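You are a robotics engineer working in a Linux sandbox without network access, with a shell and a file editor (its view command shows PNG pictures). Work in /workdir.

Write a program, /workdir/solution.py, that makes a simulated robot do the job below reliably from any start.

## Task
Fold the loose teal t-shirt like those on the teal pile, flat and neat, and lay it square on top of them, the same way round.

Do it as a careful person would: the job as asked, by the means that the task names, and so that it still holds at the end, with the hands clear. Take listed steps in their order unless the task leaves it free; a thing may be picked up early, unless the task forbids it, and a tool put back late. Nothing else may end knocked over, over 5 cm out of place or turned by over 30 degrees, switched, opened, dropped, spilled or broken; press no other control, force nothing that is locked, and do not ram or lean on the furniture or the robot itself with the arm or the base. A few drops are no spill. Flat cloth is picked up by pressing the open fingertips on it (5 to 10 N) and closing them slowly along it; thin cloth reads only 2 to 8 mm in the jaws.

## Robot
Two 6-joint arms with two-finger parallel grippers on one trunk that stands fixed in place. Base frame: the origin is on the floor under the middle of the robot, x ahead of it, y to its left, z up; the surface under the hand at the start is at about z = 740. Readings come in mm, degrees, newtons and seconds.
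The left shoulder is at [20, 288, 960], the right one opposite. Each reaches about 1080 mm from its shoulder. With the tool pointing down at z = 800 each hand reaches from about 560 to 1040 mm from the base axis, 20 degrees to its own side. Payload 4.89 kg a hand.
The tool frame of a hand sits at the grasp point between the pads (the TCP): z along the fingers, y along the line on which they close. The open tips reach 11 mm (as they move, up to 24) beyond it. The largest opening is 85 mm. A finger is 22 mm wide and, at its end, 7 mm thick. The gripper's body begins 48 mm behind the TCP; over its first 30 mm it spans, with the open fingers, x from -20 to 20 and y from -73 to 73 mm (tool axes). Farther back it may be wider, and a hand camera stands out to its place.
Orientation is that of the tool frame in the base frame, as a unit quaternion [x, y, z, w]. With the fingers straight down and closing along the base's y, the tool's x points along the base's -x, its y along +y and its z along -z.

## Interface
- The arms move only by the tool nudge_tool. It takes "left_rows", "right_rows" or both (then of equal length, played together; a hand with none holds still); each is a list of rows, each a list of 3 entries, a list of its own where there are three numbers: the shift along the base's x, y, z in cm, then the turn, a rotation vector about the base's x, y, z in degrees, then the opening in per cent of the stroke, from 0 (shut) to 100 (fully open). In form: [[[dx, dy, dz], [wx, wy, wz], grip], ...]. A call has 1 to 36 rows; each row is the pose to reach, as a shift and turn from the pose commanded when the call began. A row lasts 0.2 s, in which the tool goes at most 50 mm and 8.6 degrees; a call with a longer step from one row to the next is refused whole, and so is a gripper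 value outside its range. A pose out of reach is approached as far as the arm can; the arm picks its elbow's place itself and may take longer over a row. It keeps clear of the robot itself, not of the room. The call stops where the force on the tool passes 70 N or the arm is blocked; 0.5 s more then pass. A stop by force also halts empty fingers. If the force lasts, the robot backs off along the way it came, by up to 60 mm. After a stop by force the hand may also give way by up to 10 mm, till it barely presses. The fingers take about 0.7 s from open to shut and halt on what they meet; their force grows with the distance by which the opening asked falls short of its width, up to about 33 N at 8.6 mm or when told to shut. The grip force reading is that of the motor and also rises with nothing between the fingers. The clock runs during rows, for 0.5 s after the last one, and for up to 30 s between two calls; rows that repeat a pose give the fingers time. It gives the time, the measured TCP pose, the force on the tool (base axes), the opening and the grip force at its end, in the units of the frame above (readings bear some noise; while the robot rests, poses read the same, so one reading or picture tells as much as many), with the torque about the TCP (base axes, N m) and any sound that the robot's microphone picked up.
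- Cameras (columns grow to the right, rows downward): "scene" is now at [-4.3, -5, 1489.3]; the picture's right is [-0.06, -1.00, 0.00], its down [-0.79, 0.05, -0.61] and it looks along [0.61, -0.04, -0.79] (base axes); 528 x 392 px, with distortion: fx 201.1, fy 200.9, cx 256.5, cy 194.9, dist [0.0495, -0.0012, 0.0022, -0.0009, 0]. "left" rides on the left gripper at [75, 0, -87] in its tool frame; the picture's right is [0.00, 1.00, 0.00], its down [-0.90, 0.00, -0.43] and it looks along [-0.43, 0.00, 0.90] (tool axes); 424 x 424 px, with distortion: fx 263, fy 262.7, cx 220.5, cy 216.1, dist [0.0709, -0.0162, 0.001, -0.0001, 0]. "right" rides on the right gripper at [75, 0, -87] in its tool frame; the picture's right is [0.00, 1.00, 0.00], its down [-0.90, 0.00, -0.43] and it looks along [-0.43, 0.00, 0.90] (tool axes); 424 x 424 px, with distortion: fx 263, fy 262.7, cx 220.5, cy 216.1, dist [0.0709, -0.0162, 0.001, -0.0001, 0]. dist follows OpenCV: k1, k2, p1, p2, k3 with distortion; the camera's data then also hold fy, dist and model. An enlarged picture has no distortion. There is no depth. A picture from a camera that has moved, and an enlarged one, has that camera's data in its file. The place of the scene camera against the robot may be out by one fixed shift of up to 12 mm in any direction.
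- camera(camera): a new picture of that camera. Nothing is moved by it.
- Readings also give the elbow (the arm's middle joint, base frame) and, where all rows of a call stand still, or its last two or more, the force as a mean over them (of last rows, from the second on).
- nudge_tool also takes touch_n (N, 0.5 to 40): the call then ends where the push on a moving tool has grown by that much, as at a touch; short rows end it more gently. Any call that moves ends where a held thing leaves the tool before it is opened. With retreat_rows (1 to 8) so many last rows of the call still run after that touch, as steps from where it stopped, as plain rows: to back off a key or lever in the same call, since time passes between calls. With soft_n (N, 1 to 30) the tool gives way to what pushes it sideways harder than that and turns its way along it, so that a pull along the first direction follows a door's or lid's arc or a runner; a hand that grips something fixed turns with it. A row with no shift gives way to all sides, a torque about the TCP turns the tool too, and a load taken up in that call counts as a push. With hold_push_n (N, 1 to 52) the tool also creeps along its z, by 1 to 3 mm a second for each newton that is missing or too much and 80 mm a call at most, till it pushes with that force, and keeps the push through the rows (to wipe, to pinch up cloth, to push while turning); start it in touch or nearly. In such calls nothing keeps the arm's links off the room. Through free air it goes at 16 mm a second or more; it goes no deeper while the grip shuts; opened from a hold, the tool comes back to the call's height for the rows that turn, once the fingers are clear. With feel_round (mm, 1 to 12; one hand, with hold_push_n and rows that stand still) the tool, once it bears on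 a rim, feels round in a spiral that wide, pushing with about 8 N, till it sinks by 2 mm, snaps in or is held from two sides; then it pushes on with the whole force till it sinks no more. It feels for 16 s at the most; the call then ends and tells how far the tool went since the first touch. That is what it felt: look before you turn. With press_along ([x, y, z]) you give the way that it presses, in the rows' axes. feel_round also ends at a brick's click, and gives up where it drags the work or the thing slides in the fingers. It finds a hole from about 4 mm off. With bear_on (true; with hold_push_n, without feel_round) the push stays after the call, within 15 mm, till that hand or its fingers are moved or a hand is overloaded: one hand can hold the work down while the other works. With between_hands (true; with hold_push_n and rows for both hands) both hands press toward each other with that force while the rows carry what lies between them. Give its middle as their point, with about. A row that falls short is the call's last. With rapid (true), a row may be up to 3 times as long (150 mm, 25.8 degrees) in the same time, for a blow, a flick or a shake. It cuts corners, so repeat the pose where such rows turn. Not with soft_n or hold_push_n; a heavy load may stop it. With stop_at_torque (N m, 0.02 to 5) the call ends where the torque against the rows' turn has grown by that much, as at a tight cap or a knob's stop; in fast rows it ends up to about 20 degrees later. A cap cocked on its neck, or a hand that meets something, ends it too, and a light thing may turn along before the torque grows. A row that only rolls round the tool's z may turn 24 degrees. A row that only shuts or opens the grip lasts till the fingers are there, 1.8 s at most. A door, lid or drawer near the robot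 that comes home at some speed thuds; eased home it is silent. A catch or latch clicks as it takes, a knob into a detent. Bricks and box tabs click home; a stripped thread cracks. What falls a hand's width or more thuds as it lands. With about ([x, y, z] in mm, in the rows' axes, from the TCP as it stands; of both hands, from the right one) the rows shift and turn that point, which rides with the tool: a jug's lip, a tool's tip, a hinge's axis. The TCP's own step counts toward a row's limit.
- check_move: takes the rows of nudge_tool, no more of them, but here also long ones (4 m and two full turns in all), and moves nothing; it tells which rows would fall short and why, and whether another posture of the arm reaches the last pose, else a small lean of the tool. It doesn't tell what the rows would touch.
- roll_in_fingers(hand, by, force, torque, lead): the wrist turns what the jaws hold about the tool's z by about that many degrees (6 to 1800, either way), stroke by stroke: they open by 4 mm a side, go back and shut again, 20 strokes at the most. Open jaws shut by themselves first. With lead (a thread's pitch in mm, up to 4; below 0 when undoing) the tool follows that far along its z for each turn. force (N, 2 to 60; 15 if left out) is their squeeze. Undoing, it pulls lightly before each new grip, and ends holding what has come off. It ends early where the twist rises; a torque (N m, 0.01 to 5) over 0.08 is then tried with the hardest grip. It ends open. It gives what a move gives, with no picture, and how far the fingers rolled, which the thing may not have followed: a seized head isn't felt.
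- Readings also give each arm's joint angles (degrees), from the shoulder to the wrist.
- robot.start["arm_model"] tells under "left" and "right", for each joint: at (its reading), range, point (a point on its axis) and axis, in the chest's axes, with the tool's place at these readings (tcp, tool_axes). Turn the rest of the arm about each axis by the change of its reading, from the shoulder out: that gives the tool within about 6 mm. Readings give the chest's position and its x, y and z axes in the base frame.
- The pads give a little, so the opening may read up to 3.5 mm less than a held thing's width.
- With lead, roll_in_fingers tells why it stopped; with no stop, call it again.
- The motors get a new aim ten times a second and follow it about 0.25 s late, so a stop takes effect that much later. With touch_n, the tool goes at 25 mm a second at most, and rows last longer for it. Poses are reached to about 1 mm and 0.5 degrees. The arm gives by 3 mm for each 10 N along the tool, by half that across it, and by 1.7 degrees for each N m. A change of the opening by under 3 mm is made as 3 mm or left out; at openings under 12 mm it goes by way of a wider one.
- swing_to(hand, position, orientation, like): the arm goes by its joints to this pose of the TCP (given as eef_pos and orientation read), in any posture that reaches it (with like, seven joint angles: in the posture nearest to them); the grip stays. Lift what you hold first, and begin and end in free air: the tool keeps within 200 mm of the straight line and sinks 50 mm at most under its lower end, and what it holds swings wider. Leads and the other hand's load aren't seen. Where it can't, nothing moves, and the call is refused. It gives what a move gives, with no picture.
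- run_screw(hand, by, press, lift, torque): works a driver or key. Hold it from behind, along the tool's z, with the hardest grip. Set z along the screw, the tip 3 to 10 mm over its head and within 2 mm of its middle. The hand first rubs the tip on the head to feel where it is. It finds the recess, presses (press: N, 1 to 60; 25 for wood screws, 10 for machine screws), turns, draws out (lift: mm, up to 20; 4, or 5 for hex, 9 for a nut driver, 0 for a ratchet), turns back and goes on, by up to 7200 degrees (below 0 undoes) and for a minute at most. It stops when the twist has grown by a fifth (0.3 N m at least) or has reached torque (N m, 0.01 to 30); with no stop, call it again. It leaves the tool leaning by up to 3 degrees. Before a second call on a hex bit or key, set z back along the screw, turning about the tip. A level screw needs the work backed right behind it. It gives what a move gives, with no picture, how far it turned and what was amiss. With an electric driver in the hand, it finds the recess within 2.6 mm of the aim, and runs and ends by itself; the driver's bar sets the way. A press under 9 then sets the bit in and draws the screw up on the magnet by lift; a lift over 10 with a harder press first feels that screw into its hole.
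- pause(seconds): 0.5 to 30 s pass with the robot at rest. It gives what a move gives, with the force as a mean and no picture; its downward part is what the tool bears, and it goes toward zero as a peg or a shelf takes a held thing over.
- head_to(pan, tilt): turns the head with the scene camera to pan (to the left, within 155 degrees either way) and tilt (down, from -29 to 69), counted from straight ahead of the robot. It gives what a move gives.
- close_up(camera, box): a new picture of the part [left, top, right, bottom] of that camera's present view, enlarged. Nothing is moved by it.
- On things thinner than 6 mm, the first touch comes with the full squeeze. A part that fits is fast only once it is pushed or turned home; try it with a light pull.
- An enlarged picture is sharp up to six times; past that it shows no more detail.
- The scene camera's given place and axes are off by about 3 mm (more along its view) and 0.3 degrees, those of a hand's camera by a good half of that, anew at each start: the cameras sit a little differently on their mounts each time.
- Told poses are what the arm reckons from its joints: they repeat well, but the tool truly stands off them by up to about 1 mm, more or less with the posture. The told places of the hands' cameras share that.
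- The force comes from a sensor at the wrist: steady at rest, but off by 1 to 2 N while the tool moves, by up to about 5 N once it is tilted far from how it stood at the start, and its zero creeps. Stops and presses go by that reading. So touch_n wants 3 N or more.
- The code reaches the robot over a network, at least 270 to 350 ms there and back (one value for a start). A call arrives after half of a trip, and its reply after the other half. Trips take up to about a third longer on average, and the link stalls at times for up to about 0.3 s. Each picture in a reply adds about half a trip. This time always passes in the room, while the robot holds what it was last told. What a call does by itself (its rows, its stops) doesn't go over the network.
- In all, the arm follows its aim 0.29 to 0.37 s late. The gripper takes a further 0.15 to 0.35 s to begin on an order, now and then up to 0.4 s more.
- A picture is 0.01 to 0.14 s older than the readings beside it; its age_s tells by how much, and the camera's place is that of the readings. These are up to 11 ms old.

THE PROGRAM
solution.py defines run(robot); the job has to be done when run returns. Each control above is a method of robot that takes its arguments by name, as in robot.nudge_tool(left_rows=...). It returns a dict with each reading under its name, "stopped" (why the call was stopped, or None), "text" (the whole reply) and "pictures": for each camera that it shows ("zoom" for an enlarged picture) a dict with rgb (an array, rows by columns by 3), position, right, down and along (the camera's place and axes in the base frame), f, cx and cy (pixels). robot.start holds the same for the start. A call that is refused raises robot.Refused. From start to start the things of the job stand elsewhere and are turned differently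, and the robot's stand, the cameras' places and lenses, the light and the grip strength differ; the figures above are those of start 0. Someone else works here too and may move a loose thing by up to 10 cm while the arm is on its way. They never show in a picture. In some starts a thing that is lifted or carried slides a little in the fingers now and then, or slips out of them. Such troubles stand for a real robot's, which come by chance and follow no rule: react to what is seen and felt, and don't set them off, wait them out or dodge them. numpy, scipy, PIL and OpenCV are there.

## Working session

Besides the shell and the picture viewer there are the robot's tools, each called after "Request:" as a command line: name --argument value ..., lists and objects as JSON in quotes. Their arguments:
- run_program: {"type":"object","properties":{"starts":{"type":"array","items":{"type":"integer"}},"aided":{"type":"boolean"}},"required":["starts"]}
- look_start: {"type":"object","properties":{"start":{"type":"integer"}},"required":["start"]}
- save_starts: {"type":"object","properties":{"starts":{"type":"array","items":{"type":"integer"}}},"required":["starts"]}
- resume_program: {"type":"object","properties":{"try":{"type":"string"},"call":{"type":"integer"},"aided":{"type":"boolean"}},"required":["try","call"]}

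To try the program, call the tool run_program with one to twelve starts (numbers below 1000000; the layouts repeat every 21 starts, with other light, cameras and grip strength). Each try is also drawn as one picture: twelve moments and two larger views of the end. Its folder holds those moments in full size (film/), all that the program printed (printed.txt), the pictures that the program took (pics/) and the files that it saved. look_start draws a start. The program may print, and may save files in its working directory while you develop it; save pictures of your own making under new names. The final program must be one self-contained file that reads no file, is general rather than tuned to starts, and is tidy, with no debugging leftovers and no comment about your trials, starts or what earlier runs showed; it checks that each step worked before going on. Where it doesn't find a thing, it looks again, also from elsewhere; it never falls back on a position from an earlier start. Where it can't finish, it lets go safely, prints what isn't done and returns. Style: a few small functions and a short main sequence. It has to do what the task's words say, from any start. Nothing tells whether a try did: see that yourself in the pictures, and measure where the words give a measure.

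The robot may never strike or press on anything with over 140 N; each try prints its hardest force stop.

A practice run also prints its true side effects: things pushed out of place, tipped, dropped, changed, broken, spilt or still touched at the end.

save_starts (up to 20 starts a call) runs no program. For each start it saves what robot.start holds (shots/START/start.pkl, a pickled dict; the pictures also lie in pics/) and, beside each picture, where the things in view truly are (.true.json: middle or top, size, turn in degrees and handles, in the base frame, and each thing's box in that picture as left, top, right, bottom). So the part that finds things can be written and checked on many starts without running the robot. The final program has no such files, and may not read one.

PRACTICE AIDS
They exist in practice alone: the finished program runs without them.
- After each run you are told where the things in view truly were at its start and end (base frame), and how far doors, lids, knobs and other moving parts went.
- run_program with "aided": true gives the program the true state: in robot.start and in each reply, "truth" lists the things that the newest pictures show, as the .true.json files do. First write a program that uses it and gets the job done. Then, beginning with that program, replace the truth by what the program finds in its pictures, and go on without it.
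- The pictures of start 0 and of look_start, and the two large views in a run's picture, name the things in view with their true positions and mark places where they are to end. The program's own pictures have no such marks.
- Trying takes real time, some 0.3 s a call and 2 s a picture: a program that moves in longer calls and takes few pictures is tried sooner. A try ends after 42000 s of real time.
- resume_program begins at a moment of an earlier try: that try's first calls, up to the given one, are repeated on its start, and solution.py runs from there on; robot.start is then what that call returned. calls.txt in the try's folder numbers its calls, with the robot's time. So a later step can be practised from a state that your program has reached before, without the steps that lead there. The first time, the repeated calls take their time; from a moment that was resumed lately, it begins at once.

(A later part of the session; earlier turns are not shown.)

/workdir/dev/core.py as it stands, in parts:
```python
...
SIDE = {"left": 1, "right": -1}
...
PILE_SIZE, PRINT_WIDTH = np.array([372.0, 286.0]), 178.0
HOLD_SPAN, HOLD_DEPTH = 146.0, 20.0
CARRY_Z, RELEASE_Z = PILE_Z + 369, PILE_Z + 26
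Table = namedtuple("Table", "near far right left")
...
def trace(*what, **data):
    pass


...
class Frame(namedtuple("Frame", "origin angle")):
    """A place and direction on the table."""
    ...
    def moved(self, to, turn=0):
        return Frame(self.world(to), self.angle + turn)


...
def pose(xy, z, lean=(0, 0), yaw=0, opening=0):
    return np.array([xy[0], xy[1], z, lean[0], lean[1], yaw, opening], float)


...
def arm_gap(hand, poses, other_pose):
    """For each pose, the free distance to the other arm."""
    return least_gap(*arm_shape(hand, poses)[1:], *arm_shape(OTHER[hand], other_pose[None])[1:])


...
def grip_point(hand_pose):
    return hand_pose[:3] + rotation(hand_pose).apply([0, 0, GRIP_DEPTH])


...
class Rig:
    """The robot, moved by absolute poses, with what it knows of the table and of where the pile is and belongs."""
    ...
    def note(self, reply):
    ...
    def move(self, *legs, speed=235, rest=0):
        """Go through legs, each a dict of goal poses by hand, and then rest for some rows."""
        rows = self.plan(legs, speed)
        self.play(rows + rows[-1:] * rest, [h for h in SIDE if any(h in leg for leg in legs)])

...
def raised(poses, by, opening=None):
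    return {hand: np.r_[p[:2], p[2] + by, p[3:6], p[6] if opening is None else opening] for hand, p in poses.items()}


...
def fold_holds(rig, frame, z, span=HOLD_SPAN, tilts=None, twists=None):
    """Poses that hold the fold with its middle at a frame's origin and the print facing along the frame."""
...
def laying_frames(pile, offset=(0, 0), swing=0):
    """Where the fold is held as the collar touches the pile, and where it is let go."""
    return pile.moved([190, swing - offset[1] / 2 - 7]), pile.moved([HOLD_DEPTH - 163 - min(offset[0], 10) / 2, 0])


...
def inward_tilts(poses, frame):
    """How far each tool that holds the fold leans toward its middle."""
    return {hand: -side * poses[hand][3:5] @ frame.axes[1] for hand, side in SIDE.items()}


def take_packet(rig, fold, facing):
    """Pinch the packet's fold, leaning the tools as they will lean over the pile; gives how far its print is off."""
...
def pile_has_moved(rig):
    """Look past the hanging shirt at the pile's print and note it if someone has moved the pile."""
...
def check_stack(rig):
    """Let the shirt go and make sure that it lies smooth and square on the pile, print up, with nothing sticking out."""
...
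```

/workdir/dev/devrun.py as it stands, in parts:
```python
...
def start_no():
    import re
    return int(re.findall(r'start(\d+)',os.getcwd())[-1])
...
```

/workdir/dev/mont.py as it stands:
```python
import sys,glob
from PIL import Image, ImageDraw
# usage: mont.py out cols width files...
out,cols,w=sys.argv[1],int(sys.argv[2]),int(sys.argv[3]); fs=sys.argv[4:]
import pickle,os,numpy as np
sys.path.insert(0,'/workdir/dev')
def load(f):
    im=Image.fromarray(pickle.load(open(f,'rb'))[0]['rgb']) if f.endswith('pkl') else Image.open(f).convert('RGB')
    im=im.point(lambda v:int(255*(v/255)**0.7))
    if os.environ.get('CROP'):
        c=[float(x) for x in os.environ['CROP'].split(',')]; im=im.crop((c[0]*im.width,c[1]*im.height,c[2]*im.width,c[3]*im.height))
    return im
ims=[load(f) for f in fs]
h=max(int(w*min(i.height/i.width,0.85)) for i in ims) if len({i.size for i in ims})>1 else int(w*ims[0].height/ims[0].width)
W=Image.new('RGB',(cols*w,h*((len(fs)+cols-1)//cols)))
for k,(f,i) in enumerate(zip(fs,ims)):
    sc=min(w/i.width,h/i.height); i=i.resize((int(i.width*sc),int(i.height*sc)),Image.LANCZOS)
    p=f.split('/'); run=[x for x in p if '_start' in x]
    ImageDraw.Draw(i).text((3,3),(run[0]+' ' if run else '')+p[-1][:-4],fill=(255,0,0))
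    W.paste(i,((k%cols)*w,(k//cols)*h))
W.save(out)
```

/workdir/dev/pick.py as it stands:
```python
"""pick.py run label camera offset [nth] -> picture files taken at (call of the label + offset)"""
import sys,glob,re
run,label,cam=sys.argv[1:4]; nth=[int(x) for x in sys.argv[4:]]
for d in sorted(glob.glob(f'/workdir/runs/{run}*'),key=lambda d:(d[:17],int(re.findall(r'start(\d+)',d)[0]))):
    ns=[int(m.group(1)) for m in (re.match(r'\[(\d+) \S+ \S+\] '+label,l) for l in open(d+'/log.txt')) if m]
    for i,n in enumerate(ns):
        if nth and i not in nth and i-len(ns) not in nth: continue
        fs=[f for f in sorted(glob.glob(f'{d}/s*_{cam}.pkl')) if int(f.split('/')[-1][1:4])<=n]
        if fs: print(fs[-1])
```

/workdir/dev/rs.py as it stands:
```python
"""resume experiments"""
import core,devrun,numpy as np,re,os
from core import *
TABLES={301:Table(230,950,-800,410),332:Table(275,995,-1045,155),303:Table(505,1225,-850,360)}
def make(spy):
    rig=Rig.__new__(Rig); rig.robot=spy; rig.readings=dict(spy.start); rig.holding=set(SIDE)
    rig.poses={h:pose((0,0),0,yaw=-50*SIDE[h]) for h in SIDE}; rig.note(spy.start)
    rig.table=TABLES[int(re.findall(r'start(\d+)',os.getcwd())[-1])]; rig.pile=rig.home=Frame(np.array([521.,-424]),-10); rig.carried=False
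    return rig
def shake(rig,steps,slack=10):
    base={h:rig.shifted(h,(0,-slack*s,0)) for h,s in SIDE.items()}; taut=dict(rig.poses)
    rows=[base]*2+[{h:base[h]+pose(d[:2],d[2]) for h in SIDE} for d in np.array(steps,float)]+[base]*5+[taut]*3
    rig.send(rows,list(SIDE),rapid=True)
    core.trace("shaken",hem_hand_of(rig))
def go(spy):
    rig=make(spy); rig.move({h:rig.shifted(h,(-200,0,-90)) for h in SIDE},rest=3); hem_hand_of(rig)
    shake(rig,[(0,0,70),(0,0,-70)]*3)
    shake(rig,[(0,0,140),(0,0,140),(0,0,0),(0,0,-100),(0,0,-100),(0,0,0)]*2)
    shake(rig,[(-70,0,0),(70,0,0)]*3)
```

View /tmp/b.png

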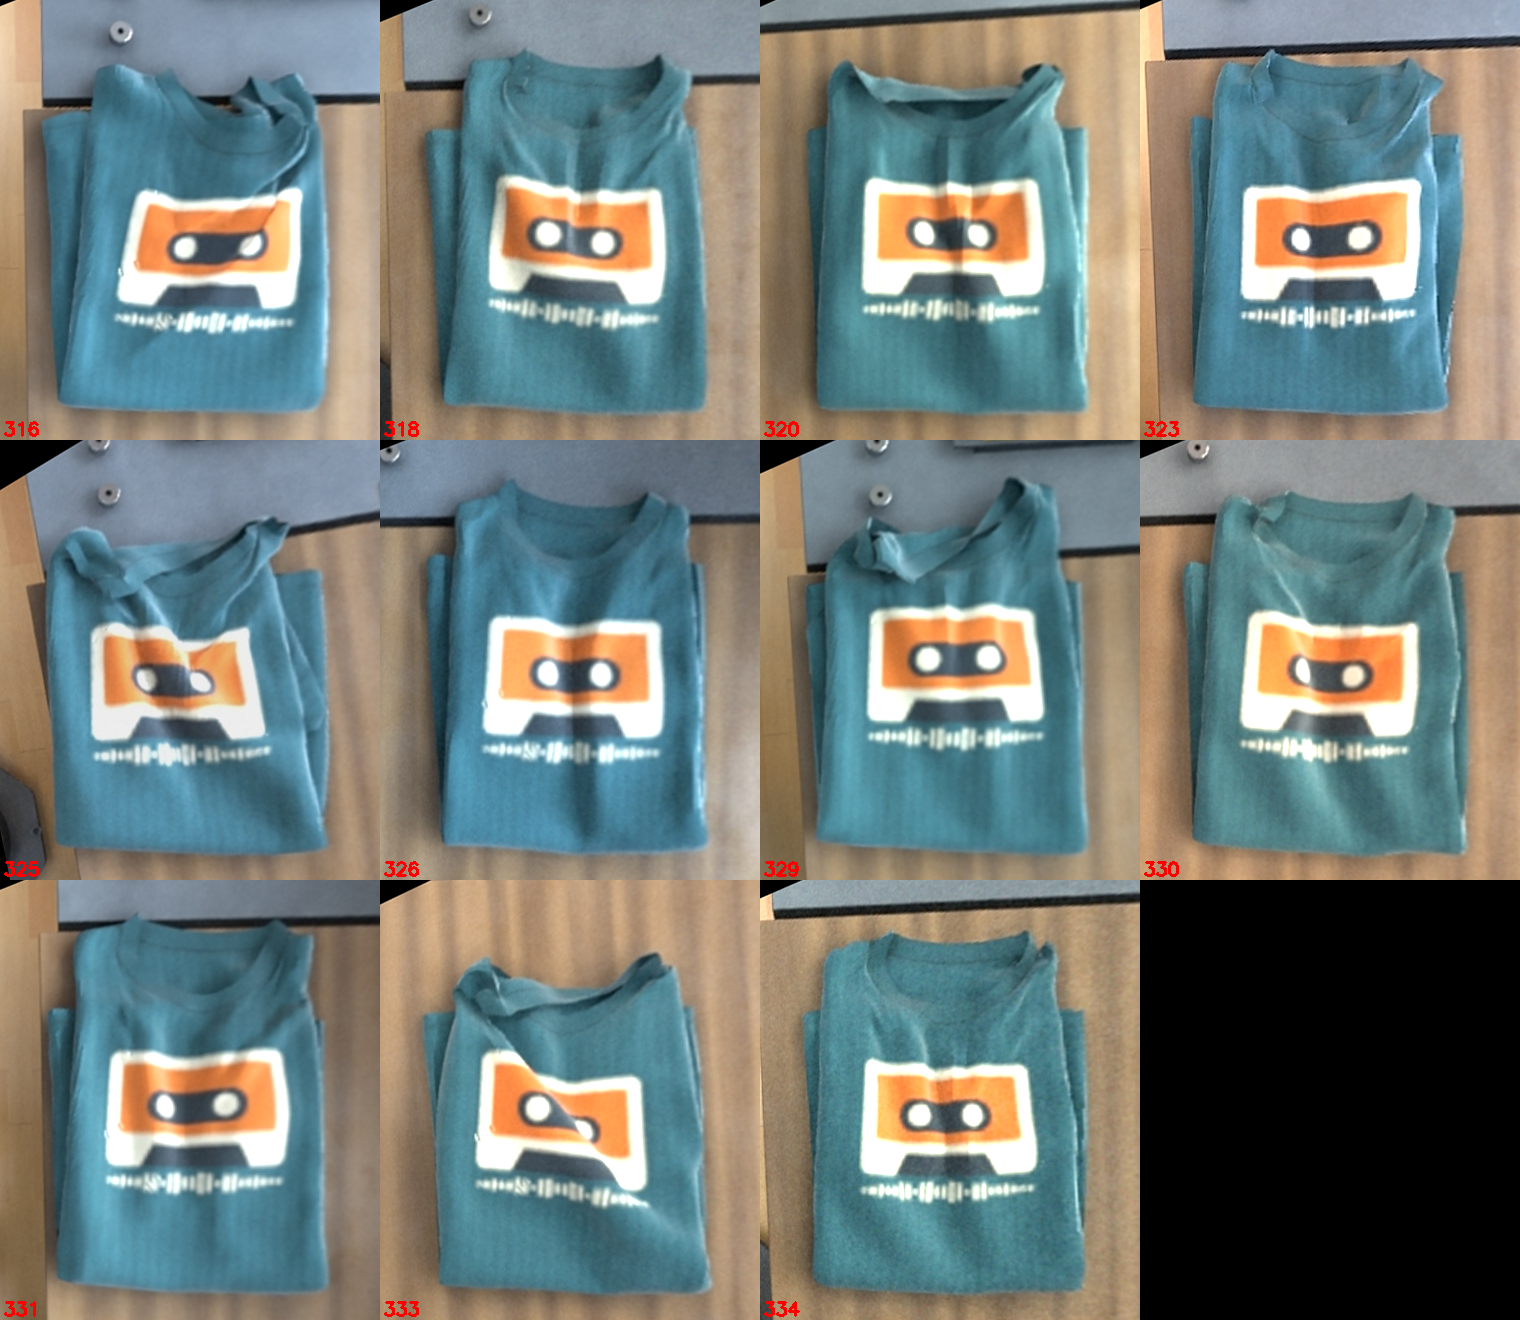

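```bash
cd /workdir/dev && grep -h "table" ../runs/020_start{334,323,318,333}/log.txt | cut -c1-200; grep -h "\] pile\|\] packet\|both sides" ../runs/020_start{323,318}/log.txt | cut -c1-150; cat meas.py; cat mc.py | head -60
```

```text
[0 0s 0] table (116.9986, Table(near=275, far=1005, right=-640, left=580))
[0 0s 0] table (31.808151, Table(near=495, far=1215, right=-755, left=465))
[0 0s 0] table (113.759476, Table(near=285, far=1005, right=-690, left=520))
[0 0s 0] table (111.76375, Table(near=230, far=960, right=-595, left=615))
[3 2s 0] pile Frame([ 747. -503.],15.1) Frame([ 748. -501.],14.7) 0.67
[37 106s 1] both sides Frame([ 639. -323.],88.2) 677.69
[44 125s 1] both sides Frame([ 636. -314.],87.6) 0.00
[50 150s 1] pile Frame([ 747. -503.],15.2) Frame([ 747. -502.],15.0) 0.86
[55 165s 2] pile Frame([ 699. -343.],16.5) Frame([ 700. -345.],17.2) 0.85
[57 169s 2] packet Frame([652.  93.],447.6) 0.00
[3 3s 0] pile Frame([ 608. -360.],18.5) Frame([ 609. -360.],18.5) 0.84
[37 98s 1] both sides Frame([ 464. -177.],89.1) 647.94
[44 122s 1] both sides Frame([ 464. -171.],89.0) 0.00
[50 149s 1] pile Frame([ 607. -360.],18.5) Frame([ 607. -360.],18.5) 0.84
[52 152s 1] packet Frame([458. 178.],448.6) 0.00
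"""meas.py run [nth]: stacked shirt in the pile's frame (picture + numbers)"""
import sys,re,glob,pickle,subprocess,numpy as np,cv2,core,geo,devrun
from core import *
run=sys.argv[1]; nth=sys.argv[2:] or ['0']; ims=[]
for f in subprocess.run(['python','pick.py',run,'stacked','right',*nth],capture_output=True,text=True).stdout.split():
    p,poses,tab,truth=pickle.load(open(f,'rb')); d=f.rsplit('/',1)[0]; n=int(f.split('/')[-1][1:4])
    tp=[t for t in truth or [] if 'folded' in t['name'] and t['centre'][2]>760]
    if tp: pile=Frame(np.array(tp[0]['centre'][:2]),tp[0]['yaw']+90)
    else:
        l=[l for l in open(d+'/log.txt') if re.match(r'\[\d+ .*\] pile',l) and int(l[1:].split()[0])<=n][-1]
        m=re.findall(r'Frame\(\[(.*?)\],(.*?)\)',l)[-1]; pile=Frame(np.array(m[0].split(),float),float(m[1]))
    s=Sight(p,poses); plan=Plan([s],tab,783); E=pile.local(plan.places(plan.cloth&plan.inside(pile.world(FOLDED),120)))
    sides=[(round(E[abs(E[:,0]-a)<5,1].min()),round(E[abs(E[:,0]-a)<5,1].max())) for a in (-150,-50,50,110)]
    pr=find_prints(Plan([s],tab,797))
    print(d[-8:],'along',E[:,0].min().round(),E[:,0].max().round(),'across',E[:,1].min().round(),E[:,1].max().round(),'size',np.ptp(E,axis=0).round(),sides,[(pile.local(q.origin).round().tolist(),round(wrap(q.angle-pile.angle),1)) for q in pr])
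    A,B=np.meshgrid(np.arange(230,-230,-1.),np.arange(195,-195,-1.),indexing='ij'); P=np.dstack([pile.world(np.dstack([A,B])),0*A+785])
    im=np.uint8(255*(cv2.remap(p['rgb'],*project(p,P),cv2.INTER_CUBIC)/255)**.7); px=lambda a,b:(int(195-b),int(230-a))
    cv2.rectangle(im,px(175,142),px(-184,-142),(255,255,0),1)
    for t in truth or []:
        if 'loose' in t['name']:
            L=lambda q:np.c_[pile.local(np.array(q)[:,:2]),np.array(q)[:,2]].round().astype(int).tolist()
            print('    corners',L(t['corners']),'own',L(t['own_corners']+[t['neck']]),'top',t['top_z'])
            for c in L(t['own_corners']+[t['neck']]): cv2.circle(im,px(*c[:2]),3,(255,0,255),-1)
            for c in L(t['corners']): cv2.circle(im,px(*c[:2]),3,(0,255,0),-1)
    cv2.putText(im,d[-8:],(3,455),0,.5,(255,0,0)); ims.append(im)
c=4 if len(ims)>10 else 5
ims+=[ims[0]*0]*(-len(ims)%c); geo.save('/tmp/a.png',np.vstack([np.hstack(ims[i:i+c]) for i in range(0,len(ims),c)]))
"""mc.py seed0 n mode: planning failures over jittered layouts"""
import sys,io,contextlib,collections,mock
from mock import *
seed0,n,mode=int(sys.argv[1]),int(sys.argv[2]),sys.argv[3]
lay0=core.lay_out; away0=core.lay_away
for seed in range(seed0,seed0+n):
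    r=np.random.default_rng(seed); s=seed%20; face=int(r.random()<.25); m=Mock(s,face); m.hem=('left','right')[int(r.random()<.25)]
    J={'same':(8,8,2),'near':(35,45,8),'mix':(35,45,8)}[mode]
    dx,dy=r.uniform(-1,1,2)*J[0]; t=m.table; m.table=Table(t.near+dx,t.far+dx,t.right+dy,t.left+dy)
    m.pile=Frame(m.pile.origin+[dx,dy]+r.uniform(-1,1,2)*J[1],m.pile.angle+r.uniform(-1,1)*J[2])
    if mode=='mix':
        k=r.integers(20); m.pile=Frame(pile_of(k).origin-[table_of(k).near,table_of(k).right]+[m.table.near,m.table.right],pile_of(k).angle)
    m.centre=m.centre+[dx,dy]; m.h1=m.h1+[dx,dy]
    shift=max(0,m.pile.origin[1]+300-m.centre[1]); m.centre=m.centre+[0,shift]; m.h1=m.h1+[0,shift]
    core.find_table=lambda sight:m.table
    def lay(rig,hand):
        f=lay0(rig,hand); return Frame(f.origin+r.uniform(-1,1,2)*[22,14],f.angle+r.uniform(-3,3))
    core.lay_out=lay; core.ATTEMPTS=1
    os.makedirs(f'/tmp/mc/{seed}',exist_ok=True); spy=devrun.hook(m,f'/tmp/mc/{seed}',quiet=True)
    tr=core.trace; core.trace=lambda *w,plan=None,shoot=(),tr=tr,**k:tr(*w,**k)
    where=[]
    def succeeds(step,rig):
        try: step(rig)
        except Trouble as e:
            import traceback; where.append([f.name for f in traceback.extract_tb(e.__traceback__)][2:]); print('Trouble',e); return False
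        return True
    core.succeeds=succeeds
    buf=io.StringIO()
    with contextlib.redirect_stdout(buf): devrun.guarded(spy,core.run)
    o=buf.getvalue()
    if 'Trouble' in o or 'FAILED' in o or m.gap[0]<8:
        print(seed,'L',s,face,m.hem,'table',round(m.table.near),round(m.table.left),'pile',m.pile.origin.round(),round(m.pile.angle),m.gap,where[:1],o[o.find('Trouble'):].split('\n')[0] if 'Trouble' in o else o,flush=True)
print('done',mode,seed0,n)
```

```bash
cd /workdir/dev && cat > rs.py <<'E'
"""resume experiments: the first line of queue.txt gives the variant"""
import core,devrun,numpy as np,re,os,fcntl
from core import *
ST={334:(Table(275,1005,-640,580),Frame(np.array([546.,-381]),-3.5),Frame(np.array([462.,170]),87.3),89.5),
    318:(Table(285,1005,-690,520),Frame(np.array([607.,-360]),18.5),Frame(np.array([458.,178]),88.6),89.0),
    323:(Table(495,1215,-755,465),Frame(np.array([700.,-345]),17.2),Frame(np.array([652.,93]),87.6),87.6),
    333:(Table(230,960,-595,615),Frame(np.array([484.,-365]),6.3),Frame(np.array([440.,178]),85.3),88.4)}
def pop():
    with open('/workdir/dev/queue.txt','r+') as f:
        fcntl.flock(f,fcntl.LOCK_EX); L=f.read().split('\n'); f.seek(0); f.write('\n'.join(L[1:])); f.truncate()
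    return L[0]
def make(spy):
    rig=Rig.__new__(Rig); rig.robot=spy; rig.readings=dict(spy.start); rig.holding=set()
    rig.poses={h:pose((0,0),0,opening=85) for h in SIDE}; rig.note(spy.start)
    rig.table,rig.pile,fold,facing=ST[devrun.start_no()]; rig.home=rig.pile; rig.carried=False; rig.pile_under_shirt=None
    return rig,fold,facing
def lay(rig,facing,offset,V):
    points=np.array([grip_point(rig.poses[hand])[:2] for hand in SIDE])
    start,span=Frame(points.mean(0),facing),np.linalg.norm(points[0]-points[1])+V.get('extra',3)
    tilts,twists=inward_tilts(rig.poses,start),{hand:rig.poses[hand][5]-facing for hand in SIDE}
    def between(first,last,share,z):
        frame=Frame(*(a+(b-a)*share for a,b in zip(first,last)))
        return fold_holds(rig,frame,z,span,tilts,twists)
    further=inward_tilts(between(*laying_frames(rig.pile),0,CARRY_Z),rig.pile)["left"]-tilts["left"]
    swing=0.6*np.clip(further,0,26); core.trace("swing",further,tilts)
    top,end=laying_frames(rig.pile,offset,swing); top=top.moved([V.get('top',0),0])
    rig.move(raised(rig.poses,30),*[between(start,top,share,CARRY_Z) for share in np.linspace(0,1,6)],speed=190,rest=3)
    pile_has_moved(rig)
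    descent=V.get('descent',((0,CARRY_Z-35),(0.5,(CARRY_Z+RELEASE_Z)/2-12),(1,RELEASE_Z)))
    rig.move(*[between(top,end,share,z) for share,z in descent],speed=V.get('speed',160))
def go(spy):
    line=pop(); V=eval(f'dict({line})'); spy.say('variant',line); print('variant',line)
    rig,fold,facing=make(spy)
    core.HOLD_SPAN=V.get('span',146.); core.fold_holds.__defaults__=(core.HOLD_SPAN,None,None); core.HOLD_DEPTH=V.get('depth',20.)
    lay(rig,facing,take_packet(rig,fold,facing),V)
    check_stack(rig)
E
printf 'span=112\n' > queue.txt
python - <<'E'
import rs,core
from core import *
# reach check for narrower holds
for n,(tab,pile,fold,facing) in rs.ST.items():
    rig=Rig.__new__(Rig); rig.table=tab; rig.pile=pile
    for span in (146,128,112,96):
        out=[]
        for fr,z in zip(laying_frames(pile),(CARRY_Z,RELEASE_Z)):
            p=fold_holds(rig,fr,z,span); out.append(({h:round(float(v)) for h,v in inward_tilts(p,pile).items()},round(float(arm_gap('left',p['left'][None],p['right'])[0]))))
        print(n,span,out)
E
```

```text
334 146 [({'left': 40, 'right': -4}, 115), ({'left': -11, 'right': 0}, 36)]
334 128 [({'left': 45, 'right': 0}, 106), ({'left': -11, 'right': 4}, 27)]
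334 112 [({'left': 45, 'right': 0}, 90), ({'left': -11, 'right': 16}, 35)]
334 96 [({'left': 45, 'right': 0}, 74), ({'left': -11, 'right': 21}, 31)]
318 146 [({'left': 31, 'right': 0}, 110), ({'left': -5, 'right': 0}, 34)]
318 128 [({'left': 41, 'right': 0}, 106), ({'left': -5, 'right': 4}, 31)]
318 112 [({'left': 41, 'right': 0}, 90), ({'left': -6, 'right': 12}, 32)]
318 96 [({'left': 41, 'right': 0}, 74), ({'left': -5, 'right': 16}, 28)]
323 146 [({'left': 45, 'right': -5}, 114), ({'left': 0, 'right': -2}, 28)]
323 128 [({'left': 45, 'right': -5}, 99), ({'left': 0, 'right': 2}, 27)]
323 112 [({'left': 50, 'right': -4}, 90), ({'left': 0, 'right': 5}, 28)]
323 96 [({'left': 50, 'right': -4}, 74), ({'left': 2, 'right': 12}, 29)]
333 146 [({'left': 27, 'right': -3}, 98), ({'left': -3, 'right': 0}, 57)]
333 128 [({'left': 27, 'right': -1}, 84), ({'left': -3, 'right': 0}, 40)]
333 112 [({'left': 27, 'right': 0}, 70), ({'left': -3, 'right': 0}, 26)]
333 96 [({'left': 36, 'right': 0}, 67), ({'left': -13, 'right': 0}, -6)]
```

Request:
resume_program --try "020_start334" --call 52 --aided true

```text
start 334: the program ran to its end; ended at 185 s after 12 calls; force stops 0; side effects: none; picture: runs/023_start334/film.png
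truly, at the start (base frame, mm): loose teal t-shirt middle [574.0, -6.0, 781.0], its own corners (two of the hem, then the upper outer ends) [[450.0, 66.0, 742.0], [578.0, 12.0, 741.0], [473.0, -62.0, 743.0], [523.0, 86.0, 741.0]], the middle of its top edge [709.0, -44.0, 749.0], 13% lying open; folded teal t-shirt middle [545.0, -379.0, 769.0], turned -93.0 degrees; folded teal t-shirt middle [562.0, -380.0, 749.0], turned -96.0 degrees
truly, at the end (base frame, mm): loose teal t-shirt middle [527.0, -385.0, 793.0], its own corners (two of the hem, then the upper outer ends) [[651.0, -385.0, 799.0], [615.0, -437.0, 797.0], [609.0, -434.0, 797.0], [639.0, -375.0, 808.0]], the middle of its top edge [711.0, -410.0, 781.0], 28% lying open; folded teal t-shirt middle [545.0, -379.0, 769.0], turned -93.0 degrees
variant span=112
```

```bash
cd /workdir/dev && cut -c1-250 ../runs/023_start334/log.txt; python meas.py 023; ls ../runs/023_start334
```

```text
[0 148s 0] variant span=112
[1 149s 1]   . l[417, 270, 1151, 2, 0, 0] w82.8 F[-0.4, -0.1, -0.1] r[440, -400, 1150, 0, 0, 0] w85.2 F[-0.2, 0.3, -0.4]
[2 149s 2] packet Frame([462. 169.],87.2) 0.00
[2 149s 2]     T {'centre': [464, 328, 753], 'corners': [[362, 521, 744], [326, 184, 747], [589, 165, 757], [578, 514, 760]], 'top_z': 782.0, 'own_corners': [[431, 464, 743], [535, 444, 748], [583, 310, 749], [458, 324, 745]], 'lies_open': 0.28, 'nec
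[2 149s 2] extent [[-1.0, -2.0, -1.0], [360.0, 349.0, 358.0]] [[-137.0, -137.0, -137.0], [136.0, 136.0, 143.0]]
[3 157s 27]   . l[397, 191, 768, 36, 5, 0] w65.2 F[-1.1, -0.7, -0.3] r[519, 183, 765, 0, 6, 180] w63.2 F[-0.2, 0.7, 0.5]
[4 161s 114]   . l[397, 191, 772, 37, 6, 0] w9.2 F[-0.5, 0.1, 7.4] r[519, 184, 771, 0, 6, 180] w8.0 F[-1.0, 2.3, 7.5]
[4 161s 114] print [8.9 7. ] -0.93
[4 161s 114] swing 14.28 {'left': 36.58610808770992, 'right': 0.046039326213894144}
[5 169s 292]   . l[736, -322, 1151, 10, -57, -93] w7.5 F[-1.6, -0.8, -3.8] r[731, -454, 1159, 0, 0, 87] w7.5 F[-0.3, 1.8, -0.9]
[7 169s 313] over (array([0.7, 1.2]), -0.045960355108945805)
[7 169s 313]     T {'centre': [739, -409, 1000], 'corners': [[727, -270, 1120], [697, -519, 1107], [792, -510, 830], [763, -281, 1092]], 'top_z': 1173.0, 'own_corners': [[749, -399, 864], [715, -450, 884], [715, -449, 906], [776, -404, 907]], 'lies_o
[8 175s 410]   . l[404, -304, 820, -2, -37, -94] w8.0 F[0.9, -0.9, 0.9] r[396, -429, 822, 0, 0, 87] w7.5 F[1.1, 0.4, -0.5]
[9 176s 446]   . l[403, -304, 818, -3, -37, -94] w28.0 F[-0.8, 0.0, -0.8] r[396, -429, 822, 0, 0, 87] w28.5 F[0.2, 0.2, -0.7]
[10 184s 477]   . l[440, 400, 1150, 0, 0, 0] w85.2 F[-1.0, -0.5, -0.3] r[476, -381, 1200, 1, 0, 0] w85.2 F[-0.3, 0.0, -0.9]
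[12 184s 479] stacked [(array([12.5, -9.1]), 1.2205937586133473)] [-192.2 -150.3] [184.  139.7] 169.01
[12 184s 479]     T {'centre': [527, -385, 793], 'corners': [[347, -491, 796], [700, -519, 796], [707, -253, 779], [390, -241, 802]], 'top_z': 822.0, 'own_corners': [[651, -385, 799], [615, -437, 797], [609, -434, 797], [639, -375, 808]], 'lies_open'
[12 184s 479] END ok
start334 along -192.0 183.0 across -151.0 137.0 size [375. 288.] [(-137, 136), (-149, 131), (-146, 134), (-146, 135)] [([14.0, -11.0], 0.7)]
    corners [[-192, -122, 796], [162, -132, 796], [155, 134, 779], [-162, 130, 802]] own [[106, 0, 799], [73, -54, 797], [67, -52, 797], [94, 9, 808], [167, -22, 781]] top 822.0
calls.txt
film
film.png
log.txt
pics
printed.txt
s002_left.pkl
s006_right.pkl
s007_scene.pkl
s011_right.pkl
s012_scene.pkl
solution.py
v002_packet.png
v012_stacked.png
```

View /tmp/a.png

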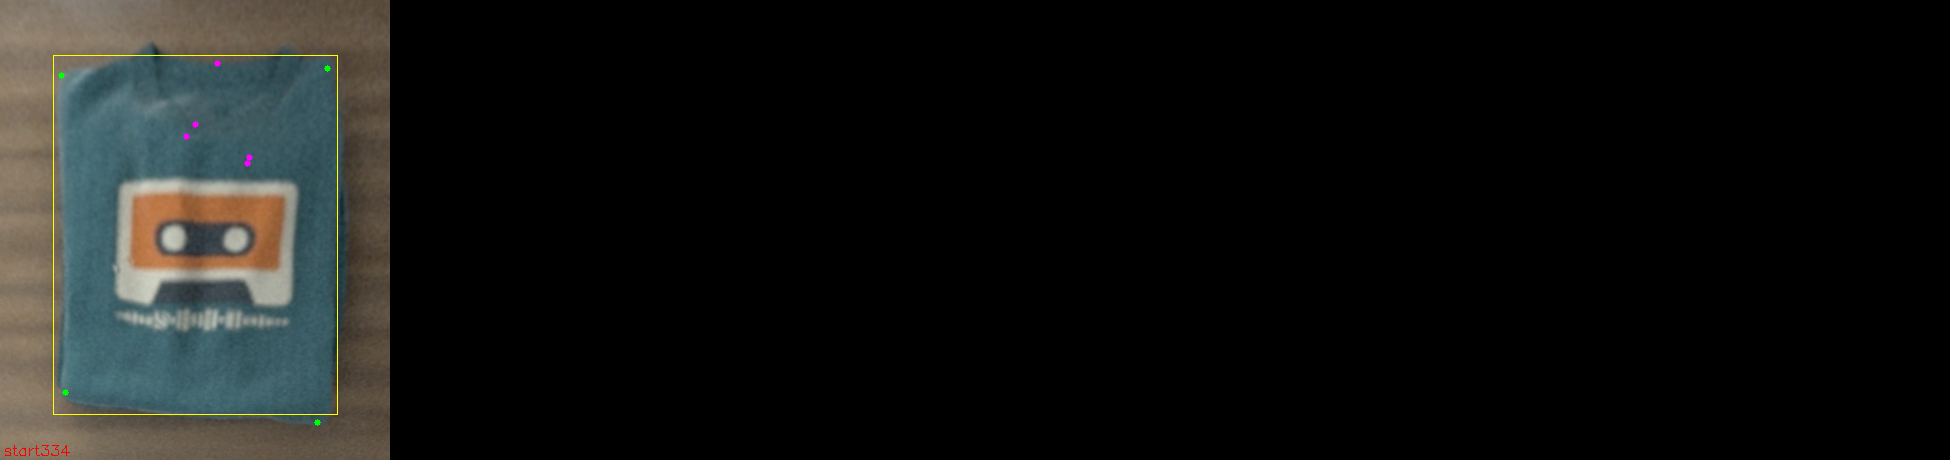

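```bash
cd /workdir/dev && printf 'span=128\nspan=116,extra=10\n' > queue.txt
```

```text
(no output)
```

Request:
resume_program --try "020_start334" --call 52 --aided true

```text
start 334: the program ran to its end; ended at 185 s after 12 calls; force stops 0; side effects: none; picture: runs/024_start334/film.png
truly, at the start (base frame, mm): loose teal t-shirt middle [574.0, -6.0, 781.0], its own corners (two of the hem, then the upper outer ends) [[450.0, 66.0, 742.0], [578.0, 12.0, 741.0], [473.0, -62.0, 743.0], [523.0, 86.0, 741.0]], the middle of its top edge [709.0, -44.0, 749.0], 13% lying open; folded teal t-shirt middle [545.0, -379.0, 769.0], turned -93.0 degrees; folded teal t-shirt middle [562.0, -380.0, 749.0], turned -96.0 degrees
truly, at the end (base frame, mm): loose teal t-shirt middle [532.0, -380.0, 792.0], its own corners (two of the hem, then the upper outer ends) [[647.0, -385.0, 800.0], [629.0, -436.0, 803.0], [621.0, -432.0, 803.0], [643.0, -372.0, 795.0]], the middle of its top edge [718.0, -393.0, 781.0], 28% lying open; folded teal t-shirt middle [545.0, -379.0, 769.0], turned -93.0 degrees
variant span=128
```

Request:
resume_program --try "020_start334" --call 52 --aided true

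```text
start 334: the program ran to its end; ended at 186 s after 12 calls; force stops 0; side effects: none; picture: runs/025_start334/film.png
truly, at the start (base frame, mm): loose teal t-shirt middle [574.0, -6.0, 781.0], its own corners (two of the hem, then the upper outer ends) [[450.0, 66.0, 742.0], [578.0, 12.0, 741.0], [473.0, -62.0, 743.0], [523.0, 86.0, 741.0]], the middle of its top edge [709.0, -44.0, 749.0], 13% lying open; folded teal t-shirt middle [545.0, -379.0, 769.0], turned -93.0 degrees; folded teal t-shirt middle [562.0, -380.0, 749.0], turned -96.0 degrees
truly, at the end (base frame, mm): loose teal t-shirt middle [531.0, -380.0, 792.0], its own corners (two of the hem, then the upper outer ends) [[654.0, -357.0, 806.0], [626.0, -441.0, 798.0], [623.0, -420.0, 789.0], [638.0, -375.0, 795.0]], the middle of its top edge [716.0, -396.0, 781.0], 29% lying open; folded teal t-shirt middle [545.0, -379.0, 769.0], turned -93.0 degrees
variant span=116,extra=10
```

```bash
cd /workdir/dev && for r in 023 024 025; do grep -h "variant\|swing\|stacked \[\|END" ../runs/${r}_start334/log.txt | cut -c1-200; grep -h "^\[[458] .*  \. " ../runs/${r}_start334/log.txt | cut -c1-200; python meas.py $r; python - <<E
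import cv2
cv2.imwrite('/tmp/m$r.png',cv2.imread('/tmp/a.png')[:,:390])
E
done; python mont.py /tmp/b.png 3 560 /tmp/m023.png /tmp/m024.png /tmp/m025.png
```

```text
[0 148s 0] variant span=112
[4 161s 114] swing 14.28 {'left': 36.58610808770992, 'right': 0.046039326213894144}
[12 184s 479] stacked [(array([12.5, -9.1]), 1.2205937586133473)] [-192.2 -150.3] [184.  139.7] 169.01
[12 184s 479] END ok
[4 161s 114]   . l[397, 191, 772, 37, 6, 0] w9.2 F[-0.5, 0.1, 7.4] r[519, 184, 771, 0, 6, 180] w8.0 F[-1.0, 2.3, 7.5]
[5 169s 292]   . l[736, -322, 1151, 10, -57, -93] w7.5 F[-1.6, -0.8, -3.8] r[731, -454, 1159, 0, 0, 87] w7.5 F[-0.3, 1.8, -0.9]
[8 175s 410]   . l[404, -304, 820, -2, -37, -94] w8.0 F[0.9, -0.9, 0.9] r[396, -429, 822, 0, 0, 87] w7.5 F[1.1, 0.4, -0.5]
start334 along -192.0 183.0 across -151.0 137.0 size [375. 288.] [(-137, 136), (-149, 131), (-146, 134), (-146, 135)] [([14.0, -11.0], 0.7)]
    corners [[-192, -122, 796], [162, -132, 796], [155, 134, 779], [-162, 130, 802]] own [[106, 0, 799], [73, -54, 797], [67, -52, 797], [94, 9, 808], [167, -22, 781]] top 822.0
[0 148s 0] variant span=128
[4 160s 111] swing 20.01 {'left': 36.351251653693154, 'right': 0.2781356050770695}
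[12 184s 483] stacked [(array([14.2, -3.6]), 0.2124725647006187)] [-184.6 -143.2] [191.3 155.9] 168.60
[12 184s 483] END ok
[4 160s 111]   . l[390, 190, 771, 36, 6, -1] w8.5 F[-0.3, 0.5, 7.0] r[528, 183, 771, 0, 6, 180] w7.5 F[-0.7, -0.8, 6.7]
[5 169s 269]   . l[737, -311, 1152, 10, -57, -94] w7.2 F[-0.8, -0.5, -3.7] r[731, -456, 1160, 0, 0, 87] w7.2 F[-0.2, 1.5, -1.4]
[8 174s 396]   . l[404, -296, 819, -2, -37, -94] w7.5 F[1.1, -0.3, 0.7] r[395, -437, 822, 0, 0, 87] w7.2 F[0.7, 0.1, -0.6]
start334 along -184.0 192.0 across -144.0 151.0 size [376. 295.] [(-141, 136), (-141, 137), (-141, 144), (-141, 150)] [([15.0, -6.0], -0.3)]
    corners [[-184, -125, 797], [168, -124, 790], [148, 152, 773], [-166, 130, 800]] own [[102, -1, 800], [87, -53, 803], [79, -49, 803], [97, 12, 795], [173, -5, 781]] top 817.0
[0 148s 0] variant span=116,extra=10
[4 161s 136] swing 20.01 {'left': 36.693001874219675, 'right': -0.30294376188149486}
[12 185s 503] stacked [(array([12.3, -4.2]), 0.6016835019860025)] [-186.  -145.9] [189.1 156.4] 170.52
[12 185s 503] END ok
[4 161s 136]   . l[396, 190, 771, 37, 6, 0] w8.8 F[-0.7, 1.2, 9.6] r[522, 184, 771, 0, 6, 180] w8.5 F[-0.1, -0.6, 7.5]
[5 170s 294]   . l[736, -314, 1151, 9, -57, -94] w7.2 F[-0.5, -2.4, -3.8] r[731, -453, 1160, 0, 0, 87] w7.5 F[-0.3, 2.9, -1.1]
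[8 176s 421]   . l[404, -298, 819, -2, -37, -94] w7.5 F[1.6, -1.9, 1.4] r[395, -435, 822, 0, 0, 87] w7.5 F[1.0, 1.9, -0.3]
start334 along -186.0 187.0 across -147.0 153.0 size [373. 300.] [(-141, 136), (-147, 137), (-144, 144), (-143, 153)] [([13.0, -6.0], 0.1)]
    corners [[-185, -125, 799], [164, -134, 792], [149, 151, 777], [-174, 123, 786]] own [[108, 28, 806], [84, -58, 798], [80, -37, 789], [93, 9, 795], [172, -8, 781]] top 818.0
```

View /tmp/b.png

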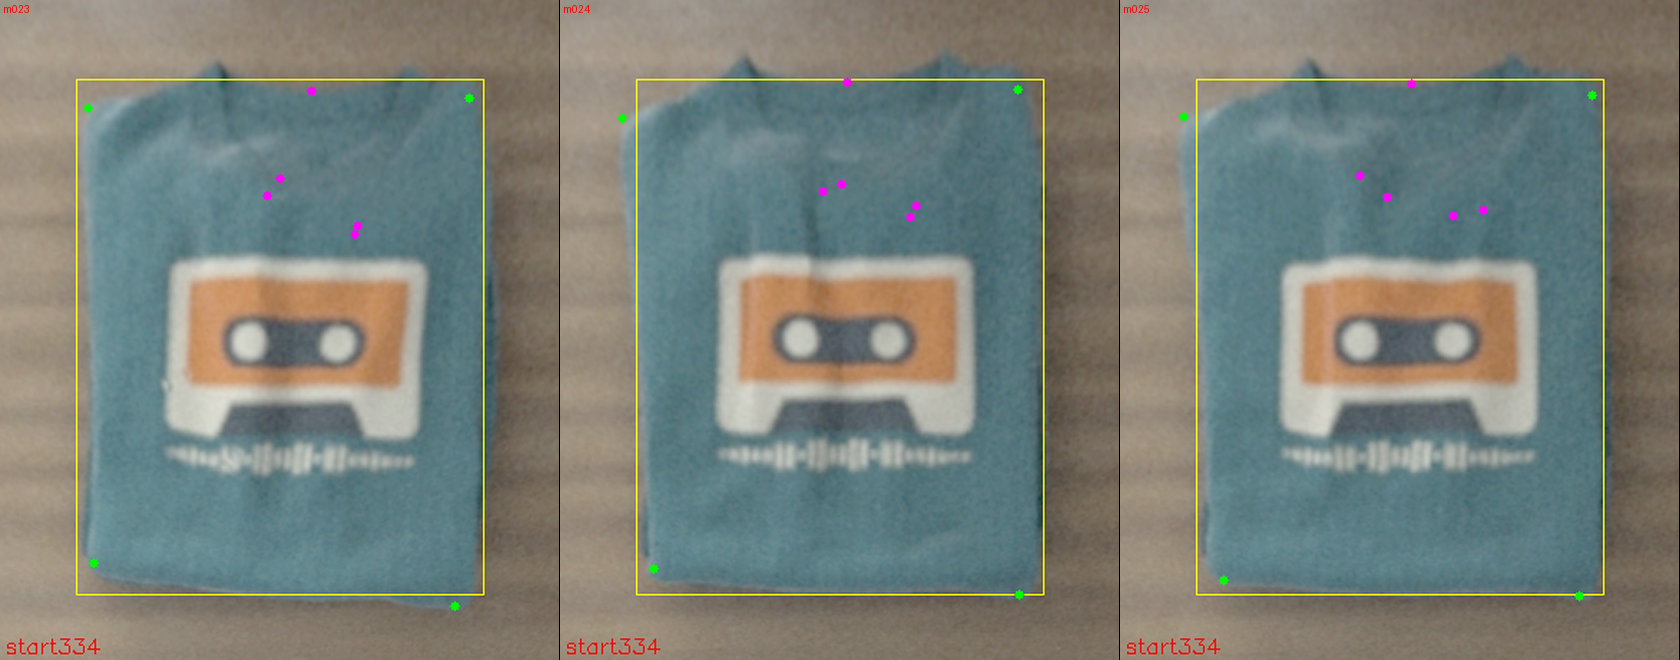

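```bash
cd /workdir/dev && cp core.py core_v17a.py && sed -i 's/^HOLD_SPAN, HOLD_DEPTH = 146.0, 20.0/HOLD_SPAN, HOLD_DEPTH = 126.0, 20.0/' core.py && grep -n "^HOLD_SPAN" core.py && (timeout 560 python mc.py 1000 60 same > /tmp/mc1.txt 2>&1 & timeout 560 python mc.py 2000 60 near > /tmp/mc2.txt 2>&1; wait); cat /tmp/mc1.txt /tmp/mc2.txt
```

```text
41:HOLD_SPAN, HOLD_DEPTH = 126.0, 20.0
1034 L 14 0 right table 425 232 pile [ 787. -700.] -15 (26, 'fold_in_half') [['bring_pile_near', 'working_place']] Trouble the pile is out of both hands' reach
done same 1000 60
2025 L 5 0 left table 259 496 pile [ 647. -529.] -8 (28, 'bring_pile_near') [['bring_pile_near', 'working_place']] Trouble the pile is out of both hands' reach
2045 L 5 0 left table 243 480 pile [ 627. -543.] -8 (28, 'bring_pile_near') [['bring_pile_near', 'working_place']] Trouble the pile is out of both hands' reach
2048 L 8 0 left table 488 508 pile [ 810. -507.] 9 (28, 'fold_in_half') [['bring_pile_near', 'working_place']] Trouble the pile is out of both hands' reach
done near 2000 60
```

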